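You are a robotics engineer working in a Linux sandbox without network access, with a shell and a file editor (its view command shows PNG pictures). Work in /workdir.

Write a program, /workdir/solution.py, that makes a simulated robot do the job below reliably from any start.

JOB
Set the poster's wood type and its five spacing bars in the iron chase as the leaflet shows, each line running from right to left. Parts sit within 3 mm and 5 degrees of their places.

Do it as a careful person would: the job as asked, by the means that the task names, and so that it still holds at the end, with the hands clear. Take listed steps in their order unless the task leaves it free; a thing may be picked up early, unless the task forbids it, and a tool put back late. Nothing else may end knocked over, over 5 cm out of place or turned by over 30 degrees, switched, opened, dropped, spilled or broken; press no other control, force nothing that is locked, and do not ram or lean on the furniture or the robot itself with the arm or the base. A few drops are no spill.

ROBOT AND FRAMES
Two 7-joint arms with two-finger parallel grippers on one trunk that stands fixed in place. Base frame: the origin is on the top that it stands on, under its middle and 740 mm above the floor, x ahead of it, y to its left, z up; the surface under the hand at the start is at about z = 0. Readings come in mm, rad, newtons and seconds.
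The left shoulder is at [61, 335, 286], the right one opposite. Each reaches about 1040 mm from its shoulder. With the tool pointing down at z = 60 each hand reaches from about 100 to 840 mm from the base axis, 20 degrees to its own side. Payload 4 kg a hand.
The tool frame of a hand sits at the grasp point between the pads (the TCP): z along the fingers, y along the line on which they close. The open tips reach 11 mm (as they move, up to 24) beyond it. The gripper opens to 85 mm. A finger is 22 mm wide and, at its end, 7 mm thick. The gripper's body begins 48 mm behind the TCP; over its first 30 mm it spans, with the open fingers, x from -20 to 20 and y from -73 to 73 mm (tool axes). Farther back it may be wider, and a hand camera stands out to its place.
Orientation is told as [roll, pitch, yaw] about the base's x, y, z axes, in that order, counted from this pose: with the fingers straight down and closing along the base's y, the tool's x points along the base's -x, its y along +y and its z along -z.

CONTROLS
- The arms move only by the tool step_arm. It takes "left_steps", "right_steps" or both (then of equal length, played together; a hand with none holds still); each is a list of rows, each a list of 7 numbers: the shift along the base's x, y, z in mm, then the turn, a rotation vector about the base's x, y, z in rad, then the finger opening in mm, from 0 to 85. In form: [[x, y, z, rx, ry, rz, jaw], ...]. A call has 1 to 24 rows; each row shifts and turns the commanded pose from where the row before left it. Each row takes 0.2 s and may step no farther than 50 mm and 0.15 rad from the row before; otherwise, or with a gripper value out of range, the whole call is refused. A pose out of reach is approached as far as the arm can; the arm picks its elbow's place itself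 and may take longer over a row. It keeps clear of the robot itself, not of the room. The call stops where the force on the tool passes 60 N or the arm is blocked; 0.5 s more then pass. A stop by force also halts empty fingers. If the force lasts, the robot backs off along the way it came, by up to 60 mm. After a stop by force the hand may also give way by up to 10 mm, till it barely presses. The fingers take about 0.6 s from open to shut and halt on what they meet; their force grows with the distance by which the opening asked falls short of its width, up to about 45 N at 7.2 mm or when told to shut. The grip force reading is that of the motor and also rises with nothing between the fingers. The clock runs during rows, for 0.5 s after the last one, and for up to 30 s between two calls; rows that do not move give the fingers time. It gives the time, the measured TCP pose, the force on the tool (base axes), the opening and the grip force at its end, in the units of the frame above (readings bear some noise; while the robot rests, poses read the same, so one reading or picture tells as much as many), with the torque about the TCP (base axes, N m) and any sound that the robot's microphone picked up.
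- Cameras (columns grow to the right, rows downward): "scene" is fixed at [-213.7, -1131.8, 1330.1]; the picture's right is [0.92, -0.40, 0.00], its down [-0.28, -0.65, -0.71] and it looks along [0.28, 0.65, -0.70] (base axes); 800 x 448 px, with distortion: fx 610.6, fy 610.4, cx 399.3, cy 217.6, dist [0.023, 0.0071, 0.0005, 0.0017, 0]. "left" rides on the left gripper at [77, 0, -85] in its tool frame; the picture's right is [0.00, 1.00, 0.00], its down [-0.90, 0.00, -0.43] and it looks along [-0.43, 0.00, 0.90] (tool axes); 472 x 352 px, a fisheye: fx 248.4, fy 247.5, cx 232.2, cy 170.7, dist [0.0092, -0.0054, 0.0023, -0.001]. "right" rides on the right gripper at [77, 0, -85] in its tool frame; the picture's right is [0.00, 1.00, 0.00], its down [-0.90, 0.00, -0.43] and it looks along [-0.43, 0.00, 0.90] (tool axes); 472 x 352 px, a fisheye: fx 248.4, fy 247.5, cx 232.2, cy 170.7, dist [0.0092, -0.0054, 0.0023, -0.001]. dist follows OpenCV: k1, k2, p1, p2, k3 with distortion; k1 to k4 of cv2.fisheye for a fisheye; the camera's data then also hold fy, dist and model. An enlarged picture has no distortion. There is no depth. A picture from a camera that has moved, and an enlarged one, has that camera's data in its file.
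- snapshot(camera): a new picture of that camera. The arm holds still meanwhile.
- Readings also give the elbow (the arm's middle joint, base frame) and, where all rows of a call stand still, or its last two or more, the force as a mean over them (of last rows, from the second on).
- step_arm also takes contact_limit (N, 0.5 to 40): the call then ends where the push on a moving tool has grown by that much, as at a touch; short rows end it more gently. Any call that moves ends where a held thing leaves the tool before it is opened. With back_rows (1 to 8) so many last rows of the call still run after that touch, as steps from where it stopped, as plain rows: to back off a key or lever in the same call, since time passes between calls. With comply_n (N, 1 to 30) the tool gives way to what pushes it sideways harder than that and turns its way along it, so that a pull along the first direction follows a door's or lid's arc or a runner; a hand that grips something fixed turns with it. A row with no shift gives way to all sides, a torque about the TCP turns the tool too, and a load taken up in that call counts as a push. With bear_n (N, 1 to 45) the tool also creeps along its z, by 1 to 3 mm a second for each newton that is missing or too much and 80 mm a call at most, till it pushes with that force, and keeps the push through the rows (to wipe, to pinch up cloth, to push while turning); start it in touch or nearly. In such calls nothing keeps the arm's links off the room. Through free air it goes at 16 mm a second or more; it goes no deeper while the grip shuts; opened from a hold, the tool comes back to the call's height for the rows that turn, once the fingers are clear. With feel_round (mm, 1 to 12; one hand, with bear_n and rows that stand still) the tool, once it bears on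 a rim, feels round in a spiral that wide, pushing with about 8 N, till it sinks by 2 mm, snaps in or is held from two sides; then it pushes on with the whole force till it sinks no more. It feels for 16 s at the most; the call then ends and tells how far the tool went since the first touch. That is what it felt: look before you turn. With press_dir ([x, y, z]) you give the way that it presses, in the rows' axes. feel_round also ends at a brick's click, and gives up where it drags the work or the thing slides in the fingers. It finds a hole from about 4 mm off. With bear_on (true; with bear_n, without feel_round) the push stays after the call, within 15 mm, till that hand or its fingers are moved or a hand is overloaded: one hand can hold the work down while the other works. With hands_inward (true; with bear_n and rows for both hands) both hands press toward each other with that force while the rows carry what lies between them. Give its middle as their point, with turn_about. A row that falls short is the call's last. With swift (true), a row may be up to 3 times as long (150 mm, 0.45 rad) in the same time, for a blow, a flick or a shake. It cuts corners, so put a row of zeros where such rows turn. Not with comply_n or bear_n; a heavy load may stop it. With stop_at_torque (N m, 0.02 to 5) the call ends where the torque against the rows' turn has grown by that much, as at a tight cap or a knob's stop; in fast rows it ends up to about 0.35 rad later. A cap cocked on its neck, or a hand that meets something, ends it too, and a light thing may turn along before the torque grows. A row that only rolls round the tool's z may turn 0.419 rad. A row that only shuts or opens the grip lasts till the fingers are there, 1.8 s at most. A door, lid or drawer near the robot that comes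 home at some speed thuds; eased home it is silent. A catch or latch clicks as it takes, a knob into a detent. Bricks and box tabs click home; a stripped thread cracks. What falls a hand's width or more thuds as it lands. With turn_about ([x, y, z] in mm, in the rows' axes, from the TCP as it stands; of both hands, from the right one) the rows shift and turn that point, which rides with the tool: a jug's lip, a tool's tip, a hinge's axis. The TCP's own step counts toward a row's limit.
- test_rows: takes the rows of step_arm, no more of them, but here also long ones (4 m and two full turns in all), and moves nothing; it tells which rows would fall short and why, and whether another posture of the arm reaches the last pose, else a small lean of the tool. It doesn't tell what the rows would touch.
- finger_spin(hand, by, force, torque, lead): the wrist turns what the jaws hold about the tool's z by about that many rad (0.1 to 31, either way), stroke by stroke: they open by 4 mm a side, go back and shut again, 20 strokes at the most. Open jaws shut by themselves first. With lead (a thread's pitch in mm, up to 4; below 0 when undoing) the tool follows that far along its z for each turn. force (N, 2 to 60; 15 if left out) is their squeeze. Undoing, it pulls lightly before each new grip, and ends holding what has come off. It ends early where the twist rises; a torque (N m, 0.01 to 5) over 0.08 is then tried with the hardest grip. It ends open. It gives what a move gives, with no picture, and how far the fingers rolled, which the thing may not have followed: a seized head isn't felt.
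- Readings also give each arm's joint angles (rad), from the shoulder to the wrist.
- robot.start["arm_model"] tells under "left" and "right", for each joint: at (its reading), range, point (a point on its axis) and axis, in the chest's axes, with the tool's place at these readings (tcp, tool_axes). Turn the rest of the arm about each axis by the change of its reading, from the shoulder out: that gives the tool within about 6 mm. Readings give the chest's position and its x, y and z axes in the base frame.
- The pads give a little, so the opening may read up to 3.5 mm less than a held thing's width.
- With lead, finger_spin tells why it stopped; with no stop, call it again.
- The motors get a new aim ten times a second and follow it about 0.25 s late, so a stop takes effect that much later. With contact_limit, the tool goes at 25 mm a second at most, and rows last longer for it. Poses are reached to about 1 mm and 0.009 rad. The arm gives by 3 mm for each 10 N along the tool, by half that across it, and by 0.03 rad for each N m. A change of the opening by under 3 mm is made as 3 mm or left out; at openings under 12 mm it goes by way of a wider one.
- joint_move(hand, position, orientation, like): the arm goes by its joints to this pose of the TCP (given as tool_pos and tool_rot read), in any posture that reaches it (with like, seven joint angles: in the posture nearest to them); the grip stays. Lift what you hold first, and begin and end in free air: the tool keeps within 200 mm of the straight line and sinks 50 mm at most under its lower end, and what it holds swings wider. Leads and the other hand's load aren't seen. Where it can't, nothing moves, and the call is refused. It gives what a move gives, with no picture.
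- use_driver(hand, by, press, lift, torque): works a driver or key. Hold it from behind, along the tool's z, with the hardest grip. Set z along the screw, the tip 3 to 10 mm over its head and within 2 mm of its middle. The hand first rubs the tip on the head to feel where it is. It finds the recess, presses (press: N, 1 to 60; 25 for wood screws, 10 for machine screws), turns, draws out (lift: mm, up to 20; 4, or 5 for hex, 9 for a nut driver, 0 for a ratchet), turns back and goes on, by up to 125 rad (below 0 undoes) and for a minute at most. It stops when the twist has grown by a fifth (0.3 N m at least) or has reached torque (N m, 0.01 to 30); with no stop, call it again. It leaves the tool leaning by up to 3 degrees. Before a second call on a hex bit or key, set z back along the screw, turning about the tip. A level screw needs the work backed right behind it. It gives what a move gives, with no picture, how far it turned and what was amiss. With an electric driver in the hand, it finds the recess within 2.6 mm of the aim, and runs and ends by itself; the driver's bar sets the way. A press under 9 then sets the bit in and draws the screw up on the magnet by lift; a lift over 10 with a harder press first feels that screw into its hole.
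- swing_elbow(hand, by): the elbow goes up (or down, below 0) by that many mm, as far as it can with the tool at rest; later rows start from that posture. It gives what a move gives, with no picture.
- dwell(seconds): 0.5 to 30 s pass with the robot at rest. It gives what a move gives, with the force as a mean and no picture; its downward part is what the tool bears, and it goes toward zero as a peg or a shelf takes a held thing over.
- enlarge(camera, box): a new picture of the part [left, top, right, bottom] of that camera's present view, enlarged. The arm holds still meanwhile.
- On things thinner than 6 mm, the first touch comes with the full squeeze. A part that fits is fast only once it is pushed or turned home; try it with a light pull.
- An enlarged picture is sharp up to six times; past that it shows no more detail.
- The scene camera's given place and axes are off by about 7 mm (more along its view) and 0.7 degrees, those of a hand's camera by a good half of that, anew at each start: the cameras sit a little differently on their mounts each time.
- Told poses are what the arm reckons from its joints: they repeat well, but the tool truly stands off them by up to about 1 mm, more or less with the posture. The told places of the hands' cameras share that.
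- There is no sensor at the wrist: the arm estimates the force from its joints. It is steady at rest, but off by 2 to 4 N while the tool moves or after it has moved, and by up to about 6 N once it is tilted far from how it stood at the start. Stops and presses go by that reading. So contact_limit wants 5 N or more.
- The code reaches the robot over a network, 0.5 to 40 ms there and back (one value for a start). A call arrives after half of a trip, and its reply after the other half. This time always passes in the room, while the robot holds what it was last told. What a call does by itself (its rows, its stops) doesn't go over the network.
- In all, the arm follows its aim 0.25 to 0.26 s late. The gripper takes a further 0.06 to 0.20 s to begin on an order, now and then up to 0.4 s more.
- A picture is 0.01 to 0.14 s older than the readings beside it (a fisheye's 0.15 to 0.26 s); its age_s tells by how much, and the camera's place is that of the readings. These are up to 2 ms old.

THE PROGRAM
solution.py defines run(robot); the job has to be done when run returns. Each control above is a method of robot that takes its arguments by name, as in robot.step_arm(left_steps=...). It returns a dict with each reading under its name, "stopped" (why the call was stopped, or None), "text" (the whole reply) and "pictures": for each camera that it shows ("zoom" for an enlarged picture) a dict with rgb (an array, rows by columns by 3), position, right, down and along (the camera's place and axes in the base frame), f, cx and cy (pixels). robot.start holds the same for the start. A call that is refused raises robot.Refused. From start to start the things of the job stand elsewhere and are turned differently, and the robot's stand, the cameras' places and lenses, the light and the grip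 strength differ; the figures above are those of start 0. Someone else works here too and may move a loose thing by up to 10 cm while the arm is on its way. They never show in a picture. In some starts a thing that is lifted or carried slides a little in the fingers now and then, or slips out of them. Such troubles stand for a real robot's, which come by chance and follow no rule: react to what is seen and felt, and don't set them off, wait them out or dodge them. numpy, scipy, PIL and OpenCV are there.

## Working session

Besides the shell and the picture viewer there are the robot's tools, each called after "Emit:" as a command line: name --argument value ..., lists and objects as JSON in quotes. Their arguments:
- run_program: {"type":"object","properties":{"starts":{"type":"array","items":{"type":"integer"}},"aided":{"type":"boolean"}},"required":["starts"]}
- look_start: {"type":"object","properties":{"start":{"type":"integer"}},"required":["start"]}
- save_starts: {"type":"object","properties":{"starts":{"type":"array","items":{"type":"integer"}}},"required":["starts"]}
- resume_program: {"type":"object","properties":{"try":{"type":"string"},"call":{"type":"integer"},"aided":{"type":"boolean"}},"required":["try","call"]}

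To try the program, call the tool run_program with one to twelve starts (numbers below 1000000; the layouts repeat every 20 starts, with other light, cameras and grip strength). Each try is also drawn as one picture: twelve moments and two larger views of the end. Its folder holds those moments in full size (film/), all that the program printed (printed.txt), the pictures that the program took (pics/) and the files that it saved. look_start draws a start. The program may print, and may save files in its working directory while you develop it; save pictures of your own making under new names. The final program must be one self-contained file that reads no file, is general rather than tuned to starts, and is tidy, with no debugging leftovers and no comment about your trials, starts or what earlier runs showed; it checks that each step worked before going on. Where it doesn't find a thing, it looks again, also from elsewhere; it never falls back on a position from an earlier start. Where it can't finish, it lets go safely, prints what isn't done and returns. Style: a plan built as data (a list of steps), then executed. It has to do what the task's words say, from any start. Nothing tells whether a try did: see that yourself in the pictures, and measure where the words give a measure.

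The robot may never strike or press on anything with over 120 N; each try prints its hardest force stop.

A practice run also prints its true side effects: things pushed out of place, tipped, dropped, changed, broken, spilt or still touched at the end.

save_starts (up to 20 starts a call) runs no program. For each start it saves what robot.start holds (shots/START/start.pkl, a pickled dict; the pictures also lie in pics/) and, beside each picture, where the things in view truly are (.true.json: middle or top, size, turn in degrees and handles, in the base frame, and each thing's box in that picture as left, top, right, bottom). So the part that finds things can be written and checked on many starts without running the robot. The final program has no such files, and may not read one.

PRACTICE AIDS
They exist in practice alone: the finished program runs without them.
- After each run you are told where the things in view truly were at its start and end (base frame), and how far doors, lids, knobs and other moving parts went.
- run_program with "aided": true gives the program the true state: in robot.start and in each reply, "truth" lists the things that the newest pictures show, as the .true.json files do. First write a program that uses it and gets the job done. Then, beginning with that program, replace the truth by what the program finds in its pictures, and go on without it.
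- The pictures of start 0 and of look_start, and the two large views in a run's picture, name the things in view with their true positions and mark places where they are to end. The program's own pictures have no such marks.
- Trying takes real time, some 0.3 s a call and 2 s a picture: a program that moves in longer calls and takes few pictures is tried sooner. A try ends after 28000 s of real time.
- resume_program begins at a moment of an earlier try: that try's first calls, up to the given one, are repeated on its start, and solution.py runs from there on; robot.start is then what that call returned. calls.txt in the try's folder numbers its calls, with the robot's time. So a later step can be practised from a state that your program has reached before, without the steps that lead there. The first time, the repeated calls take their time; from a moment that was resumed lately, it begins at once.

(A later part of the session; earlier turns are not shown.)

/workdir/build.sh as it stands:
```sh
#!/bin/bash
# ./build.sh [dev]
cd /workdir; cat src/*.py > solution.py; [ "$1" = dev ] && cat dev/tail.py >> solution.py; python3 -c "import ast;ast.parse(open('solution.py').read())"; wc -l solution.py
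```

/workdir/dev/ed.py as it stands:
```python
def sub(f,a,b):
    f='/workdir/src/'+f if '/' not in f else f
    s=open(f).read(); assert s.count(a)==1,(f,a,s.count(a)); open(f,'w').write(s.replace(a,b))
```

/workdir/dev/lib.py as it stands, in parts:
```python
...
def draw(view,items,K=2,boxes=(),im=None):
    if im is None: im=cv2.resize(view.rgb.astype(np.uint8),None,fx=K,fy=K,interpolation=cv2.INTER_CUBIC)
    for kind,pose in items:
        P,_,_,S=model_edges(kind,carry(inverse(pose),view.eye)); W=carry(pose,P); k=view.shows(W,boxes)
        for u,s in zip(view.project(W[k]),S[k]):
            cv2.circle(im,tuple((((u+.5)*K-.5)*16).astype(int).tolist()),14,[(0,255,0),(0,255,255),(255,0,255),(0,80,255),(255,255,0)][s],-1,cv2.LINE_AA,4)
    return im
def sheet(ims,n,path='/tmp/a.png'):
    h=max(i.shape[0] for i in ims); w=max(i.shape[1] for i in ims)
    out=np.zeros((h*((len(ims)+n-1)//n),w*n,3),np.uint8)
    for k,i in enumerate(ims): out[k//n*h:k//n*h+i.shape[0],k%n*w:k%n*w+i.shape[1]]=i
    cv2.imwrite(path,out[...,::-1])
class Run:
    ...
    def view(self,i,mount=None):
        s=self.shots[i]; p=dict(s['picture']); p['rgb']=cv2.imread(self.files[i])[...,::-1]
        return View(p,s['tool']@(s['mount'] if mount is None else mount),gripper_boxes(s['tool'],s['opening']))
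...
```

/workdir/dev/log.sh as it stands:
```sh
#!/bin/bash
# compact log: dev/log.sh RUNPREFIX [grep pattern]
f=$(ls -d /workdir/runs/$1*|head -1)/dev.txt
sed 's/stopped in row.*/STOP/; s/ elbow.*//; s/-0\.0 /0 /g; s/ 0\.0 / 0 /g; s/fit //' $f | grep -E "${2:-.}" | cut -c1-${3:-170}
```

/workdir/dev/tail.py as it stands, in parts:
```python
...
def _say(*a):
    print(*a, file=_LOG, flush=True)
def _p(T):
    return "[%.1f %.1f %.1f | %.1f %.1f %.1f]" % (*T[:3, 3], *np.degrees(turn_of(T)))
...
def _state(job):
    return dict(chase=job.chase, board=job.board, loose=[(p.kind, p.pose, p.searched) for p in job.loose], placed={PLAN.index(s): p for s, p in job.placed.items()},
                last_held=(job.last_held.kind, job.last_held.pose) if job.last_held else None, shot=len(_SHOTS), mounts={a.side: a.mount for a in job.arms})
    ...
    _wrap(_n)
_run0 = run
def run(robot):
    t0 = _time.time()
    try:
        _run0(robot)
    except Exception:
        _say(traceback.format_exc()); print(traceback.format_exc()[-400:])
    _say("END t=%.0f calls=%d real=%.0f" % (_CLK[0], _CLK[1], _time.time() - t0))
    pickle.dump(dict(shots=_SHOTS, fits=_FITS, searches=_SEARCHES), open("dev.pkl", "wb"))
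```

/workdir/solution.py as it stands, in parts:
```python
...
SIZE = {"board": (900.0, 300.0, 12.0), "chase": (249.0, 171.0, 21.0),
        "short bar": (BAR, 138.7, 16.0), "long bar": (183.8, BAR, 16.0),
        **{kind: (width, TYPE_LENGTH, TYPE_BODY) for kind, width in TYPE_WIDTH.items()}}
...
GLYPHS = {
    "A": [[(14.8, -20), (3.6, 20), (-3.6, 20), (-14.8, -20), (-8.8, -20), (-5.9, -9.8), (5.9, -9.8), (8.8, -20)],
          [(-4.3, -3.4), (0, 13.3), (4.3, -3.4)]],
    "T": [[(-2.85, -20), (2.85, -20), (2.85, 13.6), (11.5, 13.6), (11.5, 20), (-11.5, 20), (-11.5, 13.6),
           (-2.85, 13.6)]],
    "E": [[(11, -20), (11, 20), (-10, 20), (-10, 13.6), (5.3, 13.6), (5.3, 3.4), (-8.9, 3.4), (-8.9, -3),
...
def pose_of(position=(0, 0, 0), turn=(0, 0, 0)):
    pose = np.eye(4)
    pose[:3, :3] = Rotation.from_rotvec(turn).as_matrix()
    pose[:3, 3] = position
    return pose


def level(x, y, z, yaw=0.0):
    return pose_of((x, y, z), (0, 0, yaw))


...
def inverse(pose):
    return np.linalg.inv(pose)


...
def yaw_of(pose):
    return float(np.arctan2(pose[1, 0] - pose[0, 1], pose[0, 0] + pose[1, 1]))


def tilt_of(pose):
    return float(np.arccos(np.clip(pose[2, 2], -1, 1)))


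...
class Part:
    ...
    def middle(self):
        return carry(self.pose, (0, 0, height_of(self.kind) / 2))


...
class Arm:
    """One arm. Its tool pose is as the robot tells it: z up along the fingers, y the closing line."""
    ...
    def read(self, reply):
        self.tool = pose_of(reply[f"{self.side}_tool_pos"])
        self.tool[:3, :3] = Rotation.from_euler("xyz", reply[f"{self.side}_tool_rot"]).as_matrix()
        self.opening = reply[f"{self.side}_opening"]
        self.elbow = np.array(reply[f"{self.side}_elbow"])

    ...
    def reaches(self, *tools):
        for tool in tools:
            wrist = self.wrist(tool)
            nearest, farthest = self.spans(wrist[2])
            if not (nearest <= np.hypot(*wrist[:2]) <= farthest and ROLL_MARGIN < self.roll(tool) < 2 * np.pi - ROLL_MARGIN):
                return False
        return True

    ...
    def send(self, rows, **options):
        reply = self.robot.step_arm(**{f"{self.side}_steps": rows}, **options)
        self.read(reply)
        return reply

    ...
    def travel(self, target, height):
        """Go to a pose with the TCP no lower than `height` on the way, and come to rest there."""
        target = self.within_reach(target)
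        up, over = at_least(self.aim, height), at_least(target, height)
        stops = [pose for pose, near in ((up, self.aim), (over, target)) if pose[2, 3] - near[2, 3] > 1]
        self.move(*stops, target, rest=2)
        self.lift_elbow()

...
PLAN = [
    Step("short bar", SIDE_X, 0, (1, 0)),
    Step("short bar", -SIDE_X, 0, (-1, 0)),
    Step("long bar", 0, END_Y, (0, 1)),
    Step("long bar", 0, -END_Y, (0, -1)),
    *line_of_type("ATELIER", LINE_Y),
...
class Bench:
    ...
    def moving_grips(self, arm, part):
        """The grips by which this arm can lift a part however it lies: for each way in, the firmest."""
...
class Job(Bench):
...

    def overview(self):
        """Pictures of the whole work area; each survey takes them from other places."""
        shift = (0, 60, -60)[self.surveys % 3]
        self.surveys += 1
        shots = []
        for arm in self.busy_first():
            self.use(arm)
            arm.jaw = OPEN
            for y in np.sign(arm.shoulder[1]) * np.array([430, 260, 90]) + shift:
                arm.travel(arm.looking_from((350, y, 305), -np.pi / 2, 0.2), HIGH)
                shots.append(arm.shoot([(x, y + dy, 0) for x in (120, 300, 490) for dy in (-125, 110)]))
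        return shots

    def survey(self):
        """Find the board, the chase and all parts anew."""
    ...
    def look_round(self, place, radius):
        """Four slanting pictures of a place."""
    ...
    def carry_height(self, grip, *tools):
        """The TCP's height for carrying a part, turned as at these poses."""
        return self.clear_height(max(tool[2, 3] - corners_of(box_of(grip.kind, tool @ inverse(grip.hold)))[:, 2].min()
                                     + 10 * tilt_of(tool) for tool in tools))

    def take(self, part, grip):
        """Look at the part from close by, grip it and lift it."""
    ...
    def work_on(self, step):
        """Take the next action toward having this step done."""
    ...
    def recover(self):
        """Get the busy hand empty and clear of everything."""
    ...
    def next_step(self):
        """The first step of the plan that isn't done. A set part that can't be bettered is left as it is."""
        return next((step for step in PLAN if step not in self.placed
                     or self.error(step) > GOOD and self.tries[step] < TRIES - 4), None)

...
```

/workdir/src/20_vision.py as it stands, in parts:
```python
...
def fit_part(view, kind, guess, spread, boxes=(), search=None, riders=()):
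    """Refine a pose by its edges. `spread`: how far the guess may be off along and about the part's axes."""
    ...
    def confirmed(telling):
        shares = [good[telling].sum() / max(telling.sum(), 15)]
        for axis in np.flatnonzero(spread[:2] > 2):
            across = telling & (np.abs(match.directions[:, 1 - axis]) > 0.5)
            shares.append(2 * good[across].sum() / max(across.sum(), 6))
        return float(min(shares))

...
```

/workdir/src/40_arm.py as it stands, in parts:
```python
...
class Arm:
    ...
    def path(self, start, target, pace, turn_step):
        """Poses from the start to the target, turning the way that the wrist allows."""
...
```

View /workdir/runs/024_start7/film.png

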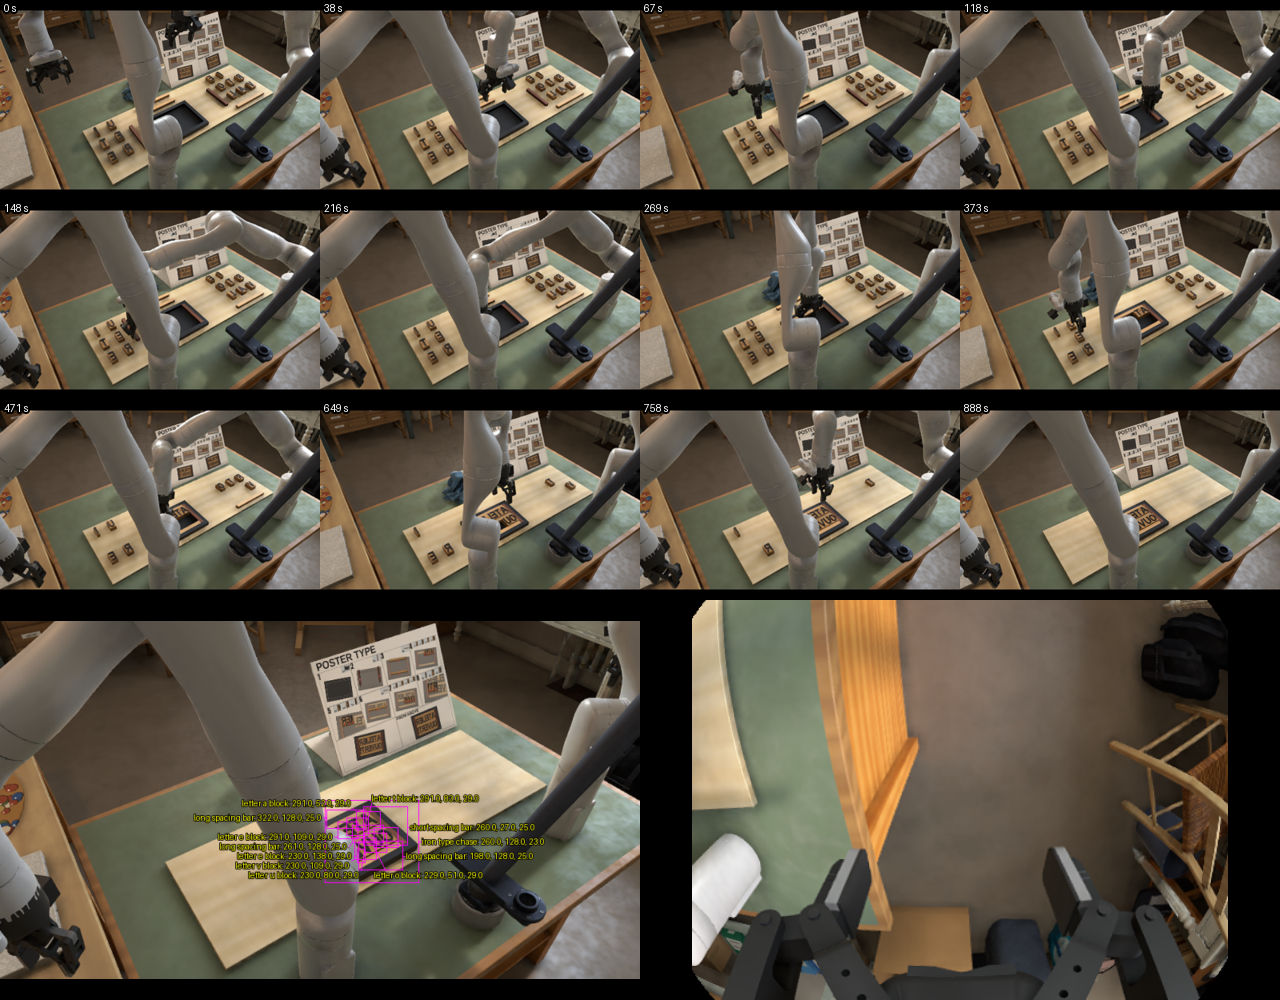

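```bash
cd /workdir && dev/log.sh 024_start7 "send|seat \[|TROUBLE|FALSE|move_aside|put_down|END|correct|follow|work_on" 130 | sed -n 22,200p; dev/log.sh 024_start7 "set:" 400 | tail -1;  dev/log.sh 024_start3 "set:" 400 | tail -1
```

```text
t=370 c=220 work_on E at (18, 31)
   seat [-0.2 0.6 3.9 | -0.2 0.1 0.0]
t=392 c=239 work_on L at (-8, 31)
   seat [-0.9 -0.1 3.1 | 0.1 0 0.1]
t=425 c=263 work_on I at (-29, 31)
   seat [0.9 0.1 4.5 | -0.2 -0.2 0.1]
t=457 c=284 work_on E at (-50, 31)
   seat [1.3 0.6 3.6 | -0.2 -0.2 -0.4]
t=482 c=305 work_on R at (-78, 31)
   seat [1.7 0.4 3.8 | 0 -0.3 -0.1]
t=511 c=327 work_on long bar at (0, 0)
   send 346 left [243.6 126.6 46.8 | -0.1 -0.1 89.6] F [-1.6 -1.5 -0.3] open 16.1 STOP
   seat [0.5 -16.4 1.5 | 0.3 -0.1 -0.4]
   send 352 left [241.7 127.4 37.3 | 0.2 0 -0.1] F [-7.6 -1.8  1.8] open 64.5 
t=573 c=358 work_on O at (77, -31)
   seat [0.8 0.4 4.2 | -0.1 0.2 0.1]
t=606 c=380 work_on U at (48, -31)
   send 397 left [229.6 81.7 66.9 | 0.8 0 -89.8] F [-1.   1.   0.6] open 45.0 STOP
   FALSE lower_type
   seat [0.4 0.9 3.5 | 0 0.0 -0.0]
t=649 c=412 work_on V at (18, -31)
t=649 c=412 move_aside V[249.4 -352.5 11.5 | 0 0.0 -90.1]
t=664 c=420 put_down left[-3.9 0.3 30.0 | 0.2 0 179.8] [320.0 -140.0 11.9 | 0 0 -90.0]
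   send 422 left [320.3 -136.4 41.7 | 0.1 -0.1 89.9] F [-1.8 -0.7  1.2] open 45.0 STOP
    move_aside -> None cpu 0.8
t=674 c=424 work_on V at (18, -31)
   seat [0.7 0.5 4.1 | -0.1 0.4 -0.0]
t=710 c=446 work_on E at (-11, -31)
t=710 c=446 move_aside E[250.1 430.8 11.9 | 0 0.0 -90.2]
t=721 c=453 put_down right[6.1 -0.1 29.8 | 0 17.0 -0.0] [300.0 -140.0 11.4 | 0 0 -90.1]
   send 455 right [299.6 -146.7 42.7 | 13.4 13.5 -89.3] F [ 1.9  1.8 -0.5] open 45.0 STOP
    move_aside -> None cpu 0.8
t=734 c=457 work_on E at (-11, -31)
   seat [0.6 0.7 4.9 | 0 0.2 0.2]
t=759 c=479 work_on R at (-38, -31)
t=759 c=479 move_aside R[250.1 363.0 11.4 | 0 0 -89.9]
t=770 c=486 put_down right[3.5 0.2 29.8 | 0.1 8.6 -0.1] [320.0 -140.0 11.5 | 0 0 -90.1]
   send 488 right [321.1 -143.6 42.5 | 6.6 6.7 -89.9] F [-1.1 -0.3  0.6] open 45.0 STOP
    move_aside -> None cpu 1.0
t=778 c=490 work_on R at (-38, -31)
   seat [1.3 1.0 4.3 | 0 -0.2 0.1]
t=801 c=511 work_on T at (-66, -31)
   seat [1.2 0.4 3.4 | 0 0.1 0.1]
t=828 c=533 work_on ! at (-86, -31)
t=828 c=533 move_aside ![404.2 430.3 12.3 | 0 0.0 -90.0]
t=839 c=540 put_down right[8.9 0.2 29.4 | 0.2 25.7 0.0] [300.0 -280.0 11.3 | 0 0 -90.0]
   send 542 right [301.0 -288.6 42.0 | 20.4 20.1 -88.4] F [0.7 1.1 0.3] open 45.0 STOP
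    move_aside -> None cpu 0.6
t=851 c=544 work_on ! at (-86, -31)
   seat [0.6 0.1 3.9 | -0.1 -0.1 0.2]
END t=886 calls=570 real=878
   set: s(0.3,0.1,0.0) s(0.0,0.1,0.0) l(0.4,0.3,-0.0) l(0.3,-0.1,-0.0) A(0.5,0.6,-0.0) T(0.7,0.5,0.2) E(0.7,0.5,0.2) L(0.9,0.5,0.3) I(1.3,0.7,-0.0) E(1.4,0.5,0.1) R(1.6,0.5,0.1) l(0.4,1.1,0.0) O(0.3,-0.2,-0.6) U(0.3,0.6,0.2) V(0.4,0.3,-0.0) E(0.5,0.7,0.0) R(0.9,0.2,0.0) T(1.0,0.3,0.1) !(0.5,-0.2,0.6) unseen []
   set: s(0.4,-0.1,-0.0) s(-0.2,0.1,-0.0) l(0.0,0.5,0.0) l(0.0,-0.3,-0.1) A(0.4,0.7,-0.1) T(0.4,0.5,-0.2) E(0.7,0.4,0.3) L(0.3,0.5,0.1) I(0.2,0.6,0.2) E(0.4,0.4,0.1) R(-0.2,0.4,0.0) l(0.1,1.1,-0.0) O(0.6,-0.4,-0.4) U(0.8,0.2,0.0) V(0.6,0.4,0.0) E(0.5,-0.1,-0.4) R(0.9,0.0,-0.0) T(1.0,0.3,-0.2) !(0.1,0.7,-0.0) unseen []
```

```bash
cd /workdir && dev/log.sh 024_start3 "." 180 | grep -n -B14 -A24 "TROUBLE take\|TROUBLE lower\|TROUBLE put\|TROUBLE work" | head -80;  dev/log.sh 024_start3 "END"
```

```text
249-   fit_chase chase shot 81 q1.00 [0.0 0 -0.1 | 0 0.1 0.0]
250-   set: s(0.3,0.1,-0.0) s(-0.2,0.1,-0.1) l(0.0,0.3,0.0) l(0.3,-0.1,-0.0) A(0.3,0.6,-0.1) T(0.4,0.5,-0.2) E(0.5,0.4,0.2) L(0.3,0.5,0.0) I(0.1,0.6,0.0) E(0.3,0.4,0.1) R(-0.1,0.4,-0.0
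251-t=696 c=446 work_on R at (-38, -31)
252-t=696 c=446 move_aside R[249.7 362.8 12.4 | 0 0.0 -89.9]
253-t=698 c=447 take R[249.7 362.8 12.4 | 0 0.0 -89.9] left[0.0 7.2 31.6 | -6.7 -6.7 -89.8]
254-   take R shot 82 q0.98 [-0.1 -0.1 0.3 | 0 0 0.0]
255-t=707 c=453 put_down left[0.9 7.2 31.6 | -6.6 -6.8 -89.6] [280.0 -140.0 11.8 | 0 0.0 -89.9]
256-   send 455 left [286.8 -141.6 44.1 | -13.5 -0.2 -179.2] F [0.8 0.7 3.2] open 28.8 STOP
257-    move_aside -> None cpu 1.0
258-t=716 c=457 work_on R at (-38, -31)
259-t=716 c=457 take R[280.0 -140.0 11.8 | 0 0.0 -89.9] right[0.0 0 34.4 | 0 0.0 0.0]
260-   take R shot 83 q0.99 [2.4 -0.3 0.2 | 0 0 0.2]
261-t=737 c=466 lower_type R at (-38, -31) right[-0.2 -0.2 33.6 | 0.1 -0.2 -0.1]
262-   send 467 right [247.2 54.6 84.8 | -0.3 -0.5 -89.7] F [ 0.5 -0.8  0.5] open 36.0 STOP
263:   TROUBLE lower_type the R slipped out of the fingers
264:   TROUBLE work_on the R slipped out of the fingers
265-t=739 c=467 recover
266-t=741 c=469 survey
267-t=766 c=484 inspect left
268-   fit_chase chase shot 90 q0.97 [0 0.1 0 | 0 0.1 0.0]
269-   set: s(0.2,0.2,-0.0) s(-0.1,0.0,-0.1) l(0.0,0.3,0.0) l(0.3,-0.1,0.0) A(0.3,0.6,-0.1) T(0.4,0.5,-0.2) E(0.5,0.4,0.1) L(0.3,0.5,-0.1) I(0.2,0.6,0.1) E(0.4,0.4,0.1) R(-0.1,0.5,0.0)
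270-   parts 3 missing [] T(327,-285,12,-90) R(261,-12,12,-88) !(404,431,12,-90)
271-t=769 c=487 work_on R at (-38, -31)
272-t=769 c=487 take R[260.9 -12.4 12.1 | 0 0 -88.4] right[0.0 0 34.4 | 0 0.0 0.0]
273-   take R shot 91 q1.00 [0 -0.2 0.3 | 0 0 -0.0]
274-t=795 c=496 lower_type R at (-38, -31) right[-0.6 -0.2 34.2 | 0.1 -0.2 0.1]
275-   look_in_hand R shot 92 q0.87 [-0.1 -0.2 -3.4 | 0 0 0.1]
276-   look_in_hand R shot 92 q0.87 [0 -0.2 0.5 | 0 0 0.1]
277-   look_in_hand R shot 92 q0.87 [0 -0.1 4.5 | 0 0.0 0.1]
278-   fit_chase chase shot 93 q1.00 [0.3 -0.2 -0.1 | 0 -0.1 0.0]
279-t=804 c=506 seat R at (-38, -31) right[-0.5 0 37.6 | 0.1 -0.2 0.0] [260.0 127.8 11.8 | 0 -0.1 -89.9] [229.6 165.6 54.9 | -0.1 -0.3 -89.8]
280-   seat [1.0 0.6 0.7 | -0.1 -0.3 0.0]
281-t=808 c=509 inspect right
282-   fit_chase chase shot 94 q1.00 [0.2 0.1 -0.2 | 0 0 -0.1]
283-   set: s(0.5,-0.0,0.0) s(-0.2,0.1,-0.0) l(0.0,0.5,0.0) l(0.3,-0.3,-0.1) A(0.4,0.6,-0.1) T(0.4,0.4,-0.0) E(0.6,0.4,0.5) L(0.2,0.5,0.2) I(0.2,0.5,0.0) E(0.3,0.4,0.3) R(-0.1,0.4,0.0)
284-t=811 c=512 work_on T at (-66, -31)
285-t=811 c=512 take T[326.7 -285.3 11.6 | 0 0.0 -89.9] right[0.0 0 34.4 | 0 0.0 0.0]
286-   take T shot 95 q0.95 [0.4 0 0.1 | 0 0 -0.2]
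287-t=820 c=518 lower_type T at (-66, -31) right[-0.9 -0.1 34.5 | 0 0.0 0.0]
288-   look_in_hand T shot 96 q0.82 [-0.3 -0.1 -5.0 | 0 0.6 0.0]
END t=894 calls=568 real=876
```

```bash
cd /workdir && python3 - <<'EOF'
exec(open('dev/ed.py').read())
sub('dev/tail.py','''_run0 = run
def run(robot):
    t0 = _time.time()
    try:
        _run0(robot)
''','''class _Robot:
    def __init__(self, robot):
        self._r, self.calls, self.last, self.truth = robot, 0, robot.start, {}
        self.start, self.Refused = robot.start, robot.Refused
    def __getattr__(self, name):
        def call(**k):
            self.calls += 1
            self.last = getattr(self._r, name)(**k)
            if self.last.get("pictures") and self.last.get("truth"): self.truth = self.last["truth"]
            return self.last
        return call
_STATES = []
def _freeze(job):
    arms = [{k: (dict(v, rgb=v["rgb"].shape) if k == "lens" else v) for k, v in vars(a).items() if k != "robot"} for a in job.arms]
    return pickle.dumps(dict(arms=arms, busy=job.arms.index(job.busy), chase=job.chase, board=job.board, loose=[(p.kind, p.pose) for p in job.loose],
                             placed={PLAN.index(s): p for s, p in job.placed.items()}))
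def _thaw(robot, data):
    d = pickle.loads(data)
    init0, Arm.__init__ = Arm.__init__, lambda self, robot, side: None
    job = Job(robot); Arm.__init__ = init0
    for a, v in zip(job.arms, d["arms"]):
        vars(a).update(v); a.robot = robot; a.lens["rgb"] = np.zeros(a.lens["rgb"], np.uint8)
    job.busy, job.chase, job.board, job.calibrated = job.arms[d["busy"]], d["chase"], d["board"], set(job.arms)
    job.loose, job.placed = [Part(*p) for p in d["loose"]], {PLAN[i]: p for i, p in d["placed"].items()}
    return job
_work0 = Job.work_on
def _work(self, step):
    if not any(a.holding for a in self.arms) and not any(p.searched for p in self.loose):
        _STATES.append(dict(step=PLAN.index(step), call=self.arms[0].robot.calls, data=_freeze(self)))
    return _work0(self, step)
Job.work_on = _work
_EXTRA = {}
_run0 = run
def run(robot):
    t0 = _time.time()
    try:
        _run0(_Robot(robot))
''')
sub('dev/tail.py','searches=_SEARCHES)','searches=_SEARCHES, states=_STATES, extra=_EXTRA)')
EOF
cat > dev/drop.py <<'EOF'


def _drop(job, grip, x, y, yaw=0.0, lean=0.0, roll=0.0, extra=0.0, run_up=(0, 0)):
    """Carry the held part to a place and let it fall from the moving hand."""
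    arm = grip.arm
    flat = level(x, y, 0, yaw_of(arm.tool @ inverse(grip.hold)) + yaw) @ grip.hold
    tool = flat @ pose_of(turn=(roll, lean, 0))
    tool[2, 3] = job.carry_height(grip, tool) + extra + 40 * abs(roll)
    if not arm.reaches(tool): _say("   out of reach", _p(tool))
    run_up = np.array([*run_up, 0.0])
    arm.travel(pose_of(-2.0 * run_up) @ tool, tool[2, 3])
    shut = arm.jaw
    rows = [[*map(float, run_up), 0, 0, 0, shut], [*map(float, run_up), 0, 0, 0, min(85.0, grip.width + 14)], [*map(float, run_up), 0, 0, 0, min(85.0, grip.width + 14)]]
    arm.jaw = min(85.0, grip.width + 14)
    arm.send(rows); arm.aim = arm.tool.copy()
    arm.lost, arm.holding = Part(grip.kind, arm.tool @ inverse(grip.hold)), None
EOF
cat > dev/exp_drop.py <<'EOF'


_SCENES = [
  (1, [("short bar", 260, 215, dict(yaw=0.5)), ("long bar", 345, 100, dict(yaw=0.25)), ("long bar", 300, -270, dict(yaw=0.2)),
       ("U", 175, 130, dict(run_up=(0, -25))), ("!", 400, 250, dict(run_up=(0, -35))), ("T", 330, 400, dict(yaw=0.4, run_up=(-20, -20))),
       ("I", 250, -90, dict(roll=0.7)), ("O", 380, -90, dict(lean=0.9, extra=20))]),
  (8, [("I", 291, 70, dict(yaw=0.3)), ("E", 212, 150, dict(yaw=0.2)), ("R", 290, 256, dict(run_up=(0, -10))), ("O", 262, -335, dict(yaw=0.3)),
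       ("U", 330, -90, dict(roll=0.8)), ("!", 400, 330, dict(roll=0.7)), ("T", 200, -130, dict(lean=0.95, extra=60, run_up=(10, 10))), ("long bar", 400, 130, dict(yaw=0.1, lean=0.3, extra=20))]),
  (11, [("long bar", 275, 120, dict(yaw=0.15)), ("O", 228, 20, dict(run_up=(0, 20))), ("U", 232, 190, dict(yaw=0.6)), ("!", 345, 200, dict(yaw=0.3)),
        ("T", 330, -100, dict(lean=0.95, extra=80, run_up=(0, 30))), ("R", 400, 330, dict(roll=0.9, extra=40)), ("E", 235, -330, dict(yaw=0.3))]),
]
def _run0(robot):
    job = Job(robot); job.survey()
    count, drops = _SCENES[_SCENE(robot)]
    while len(job.placed) < count:
        try: job.work_on(job.next_step())
        except Trouble: job.recover(); job.survey()
    _EXTRA["drops"] = []
    for kind, x, y, how in drops:
        try:
            parts = [p for p in job.loose if p.kind == kind]
            arms = sorted(job.arms, key=lambda a: abs(np.hypot(x - a.shoulder[0], y - a.shoulder[1]) - 420))
            part, grip = next((p, g) for a in arms for p in parts for g in job.moving_grips(a, p) if tilt_of(g.hold) < 0.35 and abs(g.hold[1, 1]) > (0.9 if kind != "short bar" else -1)
                              and a.reaches(level(x, y, 50, yaw_of(p.pose) + how.get("yaw", 0)) @ g.hold))
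            job.take(part, grip)
            _drop(job, grip, x, y, **how)
            job.recover()
            hint = job.last_held
            first = len(_SHOTS)
            job.look_round(np.r_[hint.middle[:2], job.board_z + 15], 75 if kind in GLYPHS else 125)
            _EXTRA["drops"].append(dict(_state(job), kind=kind, first=first, truth=robot.truth))
        except (Trouble, StopIteration) as e:
            _say("   DROP FAILED", kind, repr(e)); job.recover()
    _EXTRA["overview"] = len(_SHOTS)
    job.overview(); _EXTRA["end"] = _state(job)
EOF
cat > dev/mk.sh <<'EOF'
#!/bin/bash
# dev/mk.sh file... : dev build plus experiment files
cd /workdir; ./build.sh dev >/dev/null; cat "$@" >> solution.py; python3 -c "import ast;ast.parse(open('solution.py').read())"
EOF
chmod +x dev/mk.sh; echo '_SCENE = lambda robot: 1' > /tmp/s.py; dev/mk.sh dev/drop.py dev/exp_drop.py /tmp/s.py; head -3 runs/024_start3/calls.txt; tail -2 runs/024_start3/calls.txt | cut -c1-200
```

```text
1 4.0 s step_arm
2 7.3 s step_arm
3 8.8 s swing_elbow
593 894.5 s step_arm
594 896.0 s swing_elbow
```

Emit:
run_program --starts '[5]' --aided true

```text
start 5: the program ran to its end; ended at 1411 s after 805 calls; force stops 0; side effects: none; picture: runs/025_start5/film.png
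truly, at the start (base frame, mm): iron type chase middle [260.0, 128.0, 23.0], turned -90.0 degrees; short spacing bar middle [285.0, 296.0, 20.0], turned -90.0 degrees; short spacing bar middle [285.0, -152.0, 20.0], turned -90.0 degrees; long spacing bar middle [385.0, 128.0, 20.0], turned -90.0 degrees; long spacing bar middle [433.0, 128.0, 20.0], turned -90.0 degrees; long spacing bar middle [180.0, -272.0, 20.0], turned -90.0 degrees; letter a block middle [250.0, -285.0, 24.0], turned -90.0 degrees; letter t block middle [327.0, 431.0, 24.0], turned -90.0 degrees; letter e block middle [327.0, 363.0, 24.0], turned -90.0 degrees; letter l block middle [250.0, -217.0, 24.0], turned -90.0 degrees; letter i block middle [404.0, -285.0, 24.0], turned -90.0 degrees; letter e block middle [250.0, 431.0, 24.0], turned -90.0 degrees; letter r block middle [250.0, 363.0, 24.0], turned -90.0 degrees; letter o block middle [327.0, -217.0, 24.0], turned -90.0 degrees; letter u block middle [404.0, 363.0, 24.0], turned -90.0 degrees; letter v block middle [250.0, -353.0, 24.0], turned -90.0 degrees
truly, at the end (base frame, mm): iron type chase middle [260.0, 128.0, 23.0], turned -90.0 degrees; short spacing bar middle [260.0, 27.0, 25.0], turned -90.0 degrees; short spacing bar middle [362.0, 40.0, 37.0], turned -128.0 degrees; long spacing bar middle [385.0, 128.0, 20.0], turned -90.0 degrees; long spacing bar middle [433.0, 128.0, 20.0], turned -90.0 degrees; long spacing bar middle [180.0, -272.0, 20.0], turned -90.0 degrees; letter a block middle [250.0, -285.0, 24.0], turned -90.0 degrees; letter t block middle [327.0, 431.0, 24.0], turned -90.0 degrees; letter e block middle [327.0, 363.0, 24.0], turned -90.0 degrees; letter l block middle [250.0, -217.0, 24.0],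 turned -90.0 degrees; letter i block middle [404.0, -285.0, 24.0], turned -90.0 degrees; letter e block middle [250.0, 431.0, 24.0], turned -90.0 degrees; letter r block middle [250.0, 363.0, 24.0], turned -90.0 degrees; letter o block middle [327.0, -217.0, 24.0], turned -90.0 degrees; letter u block middle [404.0, 363.0, 24.0], turned -90.0 degrees; letter v block middle [250.0, -353.0, 24.0], turned -90.0 degrees
pect(self.busy) if self.placed else []
             ~~~~~~~~~~~~^^^^^^^^^^^
  File "solution.py", line 1594, in f
    r = f0(self, *a, **k)
  File "solution.py", line 1202, in inspect
    chase = self.fit_chase(view, (2.5, 2.5, 1.5, 0.005, 0.005, 0.015))
  File "solution.py", line 1193, in fit_chase
    raise Trouble("the chase isn't where it was")
<run_path>.Trouble: the chase isn't where it was
```

```bash
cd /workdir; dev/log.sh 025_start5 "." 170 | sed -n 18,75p
```

```text
   parts 19 missing [] short bar(286,-152,12,90) short bar(285,296,12,90) T(327,431,12,-90) O(329,-218,12,90) T(328,-286,11,-90) L(251,-217,11,-90) I(405,-286,12,90) U(40
t=90 c=45 work_on short bar at (100, 0)
t=90 c=45 take short bar[286.4 -152.1 11.6 | 0 0 -90.3] right[0.0 0 29.3 | 0 0 -90.0]
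   take short bar shot 16 q0.99 [-0.2 -0.3 0.8 | 0 0 0.0]
t=121 c=54 lower_bar short bar at (100, 0) right[0.5 0.3 29.6 | 0.2 -0.2 -90.1]
   look_in_hand short bar shot 17 q0.70 [0.8 3.0 1.2 | 0.1 0 -0.2]
   look_in_hand short bar shot 17 q0.00 [0.8 5.0 5.0 | 0.3 0 -0.2]
   look_in_hand short bar shot 17 q0.00 [0.7 3.1 8.3 | 0.7 0 -0.2]
   fit_chase chase shot 18 q0.91 [-1.3 1.9 0.6 | 0 0.1 -0.4]
t=127 c=59 seat short bar at (100, 0) right[-0.2 -2.6 28.4 | 0.1 -0.2 -89.9] [262.4 128.9 12.7 | 0 0.1 -90.4] [259.2 45.9 45.0 | 0.2 0.3 179.6]
   send 60 right [259.4 46.2 48.8 | 0.2 0.4 179.5] F [ 0.8 -0.9  2.1] open 16.0 STOP
   seat [-17.3 0.2 2.8 | 0 -0.1 -0.1]
t=131 c=62 push_home short bar at (100, 0)
t=143 c=68 inspect right
   fit_chase chase shot 19 q0.97 [0.2 -1.1 -0.2 | 0.1 0.1 0.1]
   inspect short bar shot 19 q0.35 [1.8 -0.8 0 | 0 0 -2.5]
   set: s(0.9,0.2,0.0) unseen ['short bar at (100, 0)']
   TROUBLE work_on not seen in the chase: short bar at (100, 0)
t=146 c=71 recover
t=147 c=73 survey
t=170 c=88 inspect left
   fit_chase chase shot 26 q1.00 [0.1 0.1 -0.4 | 0 0 0.0]
   inspect short bar shot 26 q0.32 [1.7 -0.1 0 | 0 0 -2.1]
   set: s(0.9,0.2,0.0) unseen ['short bar at (100, 0)']
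   parts 18 missing [] short bar(285,296,12,90) T(328,-286,11,-90) T(327,431,12,-90) O(329,-218,12,90) A(252,-286,12,-90) L(251,-217,11,-90) R(328,-355,12,-90) E(327,363,
t=174 c=91 search 
t=174 c=91 look_round [260.85553743  26.67793245  27.04421961] 125
    search -> False cpu 0.1
t=208 c=102 work_on short bar at (100, 0)
t=208 c=102 take short bar[285.2 295.9 11.7 | 0 0 -89.9] right[0.0 0 29.3 | 0 0 -90.0]
   take short bar shot 31 q1.00 [-1.0 1.1 1.2 | 0 0 -0.4]
t=217 c=108 lower_bar short bar at (100, 0) right[0.2 -0.3 29.7 | 0 0.2 -89.9]
   look_in_hand short bar shot 32 q1.00 [0.3 0.2 0.4 | 0.2 0 -0.1]
   look_in_hand short bar shot 32 q1.00 [0.2 0.2 4.4 | 0.3 0 -0.1]
   look_in_hand short bar shot 32 q0.90 [0.2 0.1 7.5 | 0.4 0.1 -0.1]
   fit_chase chase shot 33 q0.96 [-1.1 1.8 0.7 | 0 0.1 -0.4]
   send 117 right [262.1 45.9 63.1 | -1.4 0.4 -179.9] F [-1.2 -1.8  0. ] open 16.0 STOP
   FALSE lower_bar
t=227 c=118 lower_bar short bar at (100, 0) right[0 -0.3 29.3 | -0.2 0 -89.8]
   look_in_hand short bar shot 34 q1.00 [0.1 0 0.3 | 0 0 -0.2]
   look_in_hand short bar shot 34 q1.00 [0.0 0 4.1 | -0.1 0 -0.2]
   look_in_hand short bar shot 34 q0.90 [0.0 0 7.3 | 0.1 0.1 -0.2]
   fit_chase chase shot 35 q0.95 [-0.1 0.2 0.2 | 0 0 -0.1]
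   send 123 right [261.6 46.3 62.7 | 0.2 -0.6 179.9] F [ 0.5 -1.5  0.7] open 16.0 STOP
   FALSE lower_bar
t=233 c=124 lower_bar short bar at (100, 0) right[-0.1 -0.3 29.0 | -0.1 0 -89.7]
   look_in_hand short bar shot 36 q1.00 [0 0 0.1 | -0.2 0 0.0]
   look_in_hand short bar shot 36 q1.00 [0 -0.1 3.9 | -0.3 0 0.0]
   look_in_hand short bar shot 36 q0.90 [0 -0.1 6.7 | 0.1 0 -0.0]
   fit_chase chase shot 37 q0.96 [-0.1 -0.2 -0.2 | 0 0 0.1]
   send 131 right [261.5 46.1 62.7 | 0.4 0.1 179.8] F [-0.2 -0.9  0.4] open 16.0 STOP
   FALSE lower_bar
   TROUBLE work_on the short bar catches on the way in
t=240 c=132 recover
t=241 c=133 put_down right[-0.1 -0.4 28.9 | 0 0.2 -89.7] [300.0 -100.0 12.7 | 0 0 -90.4]
   send 135 right [300.3 -99.4 42.3 | -0.8 -0.2 179.8] F [-0.3 -2.2  0.5] open 16.0 STOP
t=249 c=138 survey
   parts 18 missing ['short bar'] short bar(301,-100,12,90) T(328,-286,11,-90) T(327,431,12,-90) I(405,-286,13,90) O(328,-217,13,90) L(251,-217,12,-90) A(251,-286,12,-90)
```

View /workdir/runs/025_start5/film.png

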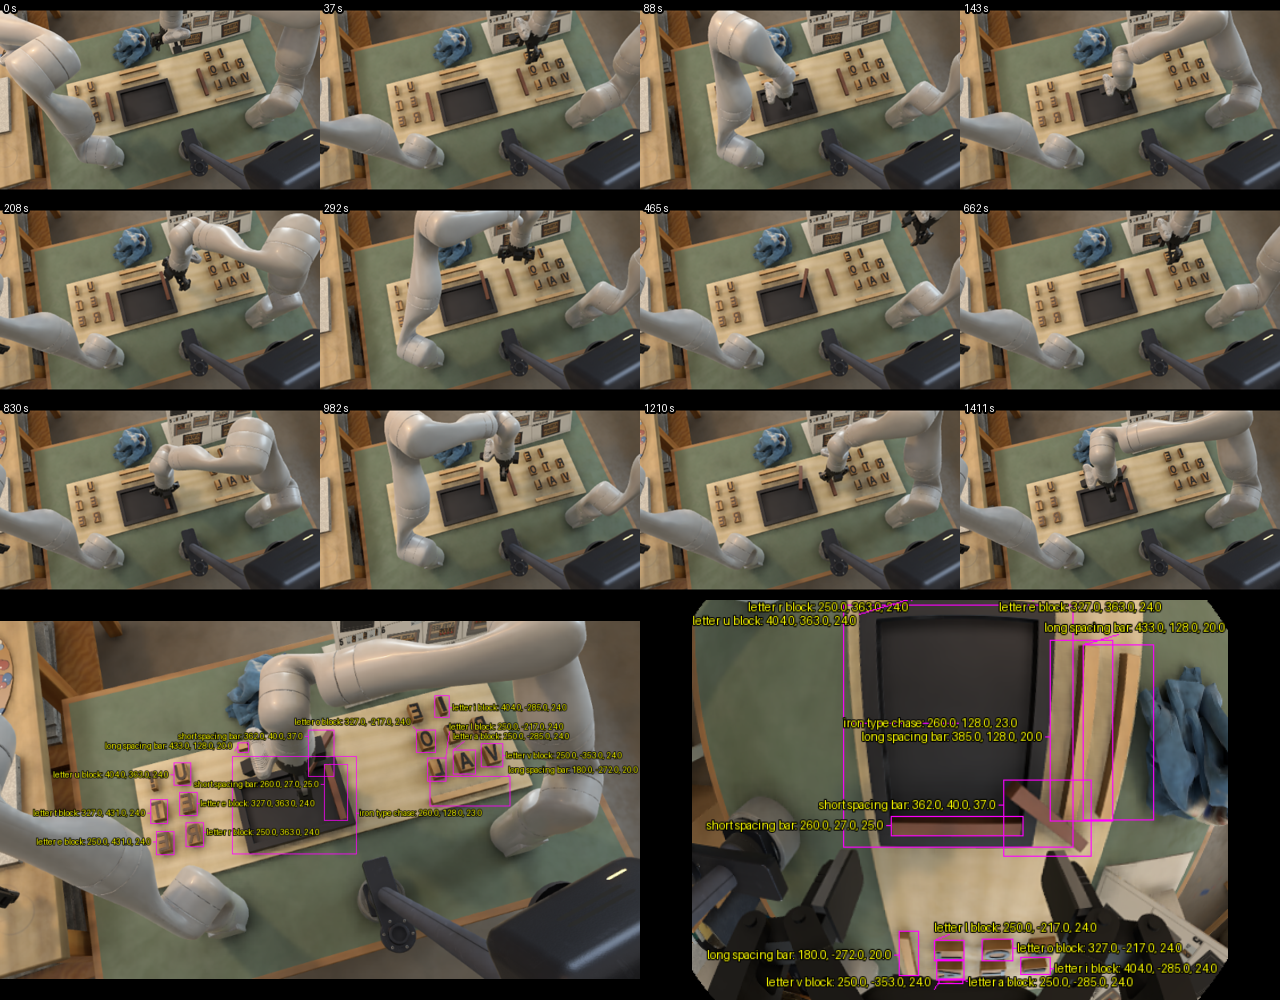

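```bash
cd /workdir && python3 - <<'EOF'
exec(open('dev/lib.py').read())
R=Run('025_start5')
ims=[]
for i in (17,19,26):
    v=R.view(i); print(v.rgb.shape)
    ims.append(v.rgb.astype(np.uint8))
for i in (17,19,26):
    v=R.view(i); im=v.rgb.astype(np.uint8).copy()
    f=[f for f in R.fits if f['shot']==i and f['kind']=='short bar'][0]
    ims.append(draw(v,[(f['kind'],f['pose'])],1,f['boxes'],im))
sheet(ims,3)
EOF
dev/log.sh 025_start5 "mount|sight" 170
```

```text
(472, 472, 3)
(472, 472, 3)
(472, 472, 3)
   sight chase shot 6 q1.00 [0.1 4.6 5.1 | 0 0.3 0.0]
   sight chase shot 7 q1.00 [0.4 -9.8 -0.2 | 0.4 0.3 -0.0]
   sight chase shot 8 q0.98 [3.0 3.7 -1.9 | 0.1 0.4 -0.1]
   sight chase shot 9 q1.00 [-0.1 -0.2 2.2 | 0.1 0.4 0.2]
   sight chase shot 10 q1.00 [0.0 -0.3 -0.3 | -0.1 0.1 -0.0]
   mount [-83.4 2.3 86.6 | 113.0 112.9 25.6] chase [261.6 128.9 12.6 | 0 0 -90.3]
   sight chase shot 11 q1.00 [0.9 -2.5 -4.6 | -0.2 -0.3 0.4]
   sight chase shot 12 q1.00 [1.3 0.8 -0.1 | 0.2 -0.5 -0.1]
   sight chase shot 13 q1.00 [-1.1 1.3 -0.1 | 0.2 -0.3 -0.2]
   sight chase shot 14 q1.00 [1.4 -0.2 0.2 | 0.2 -0.3 0.3]
   sight chase shot 15 q1.00 [-0.3 0 -0.1 | -0.2 -0.1 -0.0]
   mount [-77.3 1.5 89.9 | 113.1 113.4 25.0] chase [260.5 127.7 12.1 | 0 0 -90.0]
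```

View /tmp/a.png

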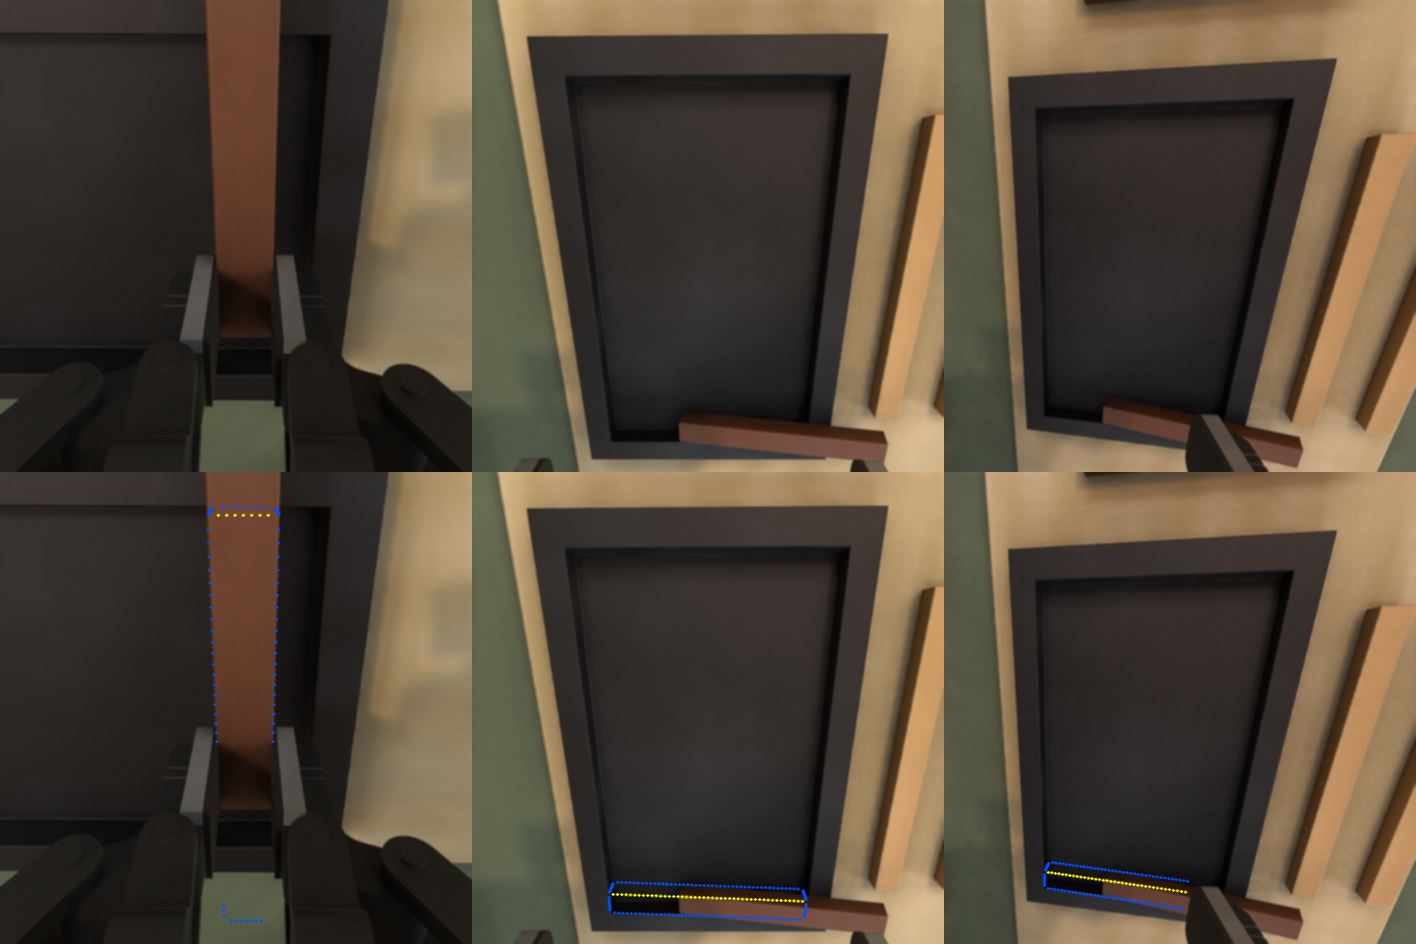

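```bash
cd /workdir
python3 - <<'EOF'
exec(open('dev/lib.py').read())
import collections
for d in sorted(glob.glob('runs/02[04]_*')):
    if not os.path.exists(d+'/dev.pkl'): continue
    R=Run(d)
    q=collections.defaultdict(list)
    for f in R.fits:
        if f['who'] in('inspect','look_in_hand') : q[f['who'],f['kind'] if len(f['kind'])>1 else 'type'].append(f['q'])
    print(d,{k[0][:4]+k[1][:5]:np.round(np.sort(v)[:3],2).tolist() for k,v in q.items() if k[0]=='inspect'})
EOF
```

```text
runs/020_start0 {'inspshort': [0.89, 0.91, 0.91], 'insplong ': [0.95, 0.95, 1.0], 'insptype': [0.93, 0.94, 0.95]}
runs/020_start1 {'inspshort': [0.97, 0.99, 0.99], 'insplong ': [0.97, 0.97, 0.98], 'insptype': [0.89, 0.9, 0.91]}
runs/020_start3 {'inspshort': [1.0, 1.0, 1.0]}
runs/020_start5 {'inspshort': [0.84, 0.85, 0.89], 'insplong ': [1.0, 1.0, 1.0], 'insptype': [0.9, 0.92, 0.94]}
runs/020_start6 {'inspshort': [0.97, 0.97, 0.98], 'insplong ': [0.94, 0.98, 0.99], 'insptype': [0.96, 0.96, 0.96]}
runs/020_start7 {}
runs/024_start3 {'inspshort': [0.85, 0.89, 0.97], 'insplong ': [0.93, 0.96, 0.99], 'insptype': [0.9, 0.94, 0.95]}
runs/024_start7 {'inspshort': [0.99, 0.99, 0.99], 'insplong ': [0.96, 0.98, 0.98], 'insptype': [0.79, 0.93, 0.94]}
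```

```bash
cd /workdir && python3 - <<'EOF'
exec(open('dev/ed.py').read())
sub('20_vision.py',"for axis in np.flatnonzero(spread[:2] > 2):","for axis in range(2):")
EOF
cat > dev/refit.py <<'EOF'
exec(open('/workdir/dev/lib.py').read())
import collections
for d in sys.argv[1:]:
    R=Run(d); q=collections.defaultdict(list); last=None; views={}
    for f in R.fits:
        if f['who'] not in('inspect','look_in_hand','fit_chase'): continue
        if f['who']=='look_in_hand' and last==f['shot']: continue
        if f['who']=='look_in_hand': last=f['shot']
        if f['shot'] not in views: views={f['shot']:R.view(f['shot'])}
        g=fit_part(views[f['shot']],f['kind'],f['guess'],f['spread'],f['boxes'],riders=f['riders'])
        q[f['who'][:4]+':'+(f['kind'][:5] if len(f['kind'])>1 else 'type')].append((round(g.quality,2),f['kind'][0],f['shot']))
    print(d,' | '.join(k+' '+' '.join('%.2f%s%d'%x for x in sorted(v)[:2]) for k,v in q.items()))
EOF
python3 dev/refit.py 020_start0 020_start1 020_start5 020_start6 024_start3 024_start7 025_start5
```

```text
020_start0 look:short 1.00s15 1.00s19 | fit_:chase 0.00c24 0.00c60 | insp:short 0.89s88 0.91s57 | look:long  0.98l23 0.98l59 | insp:long  0.95l88 0.95l93 | look:type 0.72E51 0.78E77 | insp:type 0.93R84 0.94R93
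020_start1 look:short 1.00s15 1.00s27 | fit_:chase 0.00c32 0.00c72 | insp:short 0.97s37 0.99s49 | look:long  1.00l31 1.00l35 | insp:long  0.97l92 0.97l101 | look:type 0.79E59 0.80E85 | insp:type 0.89I65 0.90E92
020_start5 look:short 1.00s15 1.00s19 | fit_:chase 0.00c44 0.00c64 | insp:short 0.84s61 0.85s69 | look:long  1.00l23 1.00l27 | insp:long  1.00l25 1.00l29 | look:type 0.80E84 0.85E51 | insp:type 0.90E65 0.92E86
020_start6 look:short 1.00s15 1.00s19 | fit_:chase 0.00c28 0.00c70 | insp:short 0.97s75 0.97s94 | look:long  0.99l23 1.00l27 | insp:long  0.94l106 0.98l110 | look:type 0.66T96 0.75E51 | insp:type 0.96O84 0.96O89
024_start3 look:short 1.00s17 1.00s21 | fit_:chase 0.00c26 0.00c30 | insp:short 0.85s98 0.89s94 | look:long  1.00l25 1.00l29 | insp:long  0.93l55 0.96l98 | look:type 0.81E53 0.82T96 | insp:type 0.90E103 0.94R59
024_start7 look:short 0.97s17 0.98s29 | fit_:chase 0.00c54 0.00c74 | insp:short 0.99s39 0.99s43 | look:long  1.00l33 1.00l37 | insp:long  0.96l105 0.98l86 | look:type 0.71T98 0.76E61 | insp:type 0.79I75 0.93E75
025_start5 look:short 0.00s17 0.17s169 | fit_:chase 0.00c212 0.91c18 | insp:short 0.00s26 0.04s19
```

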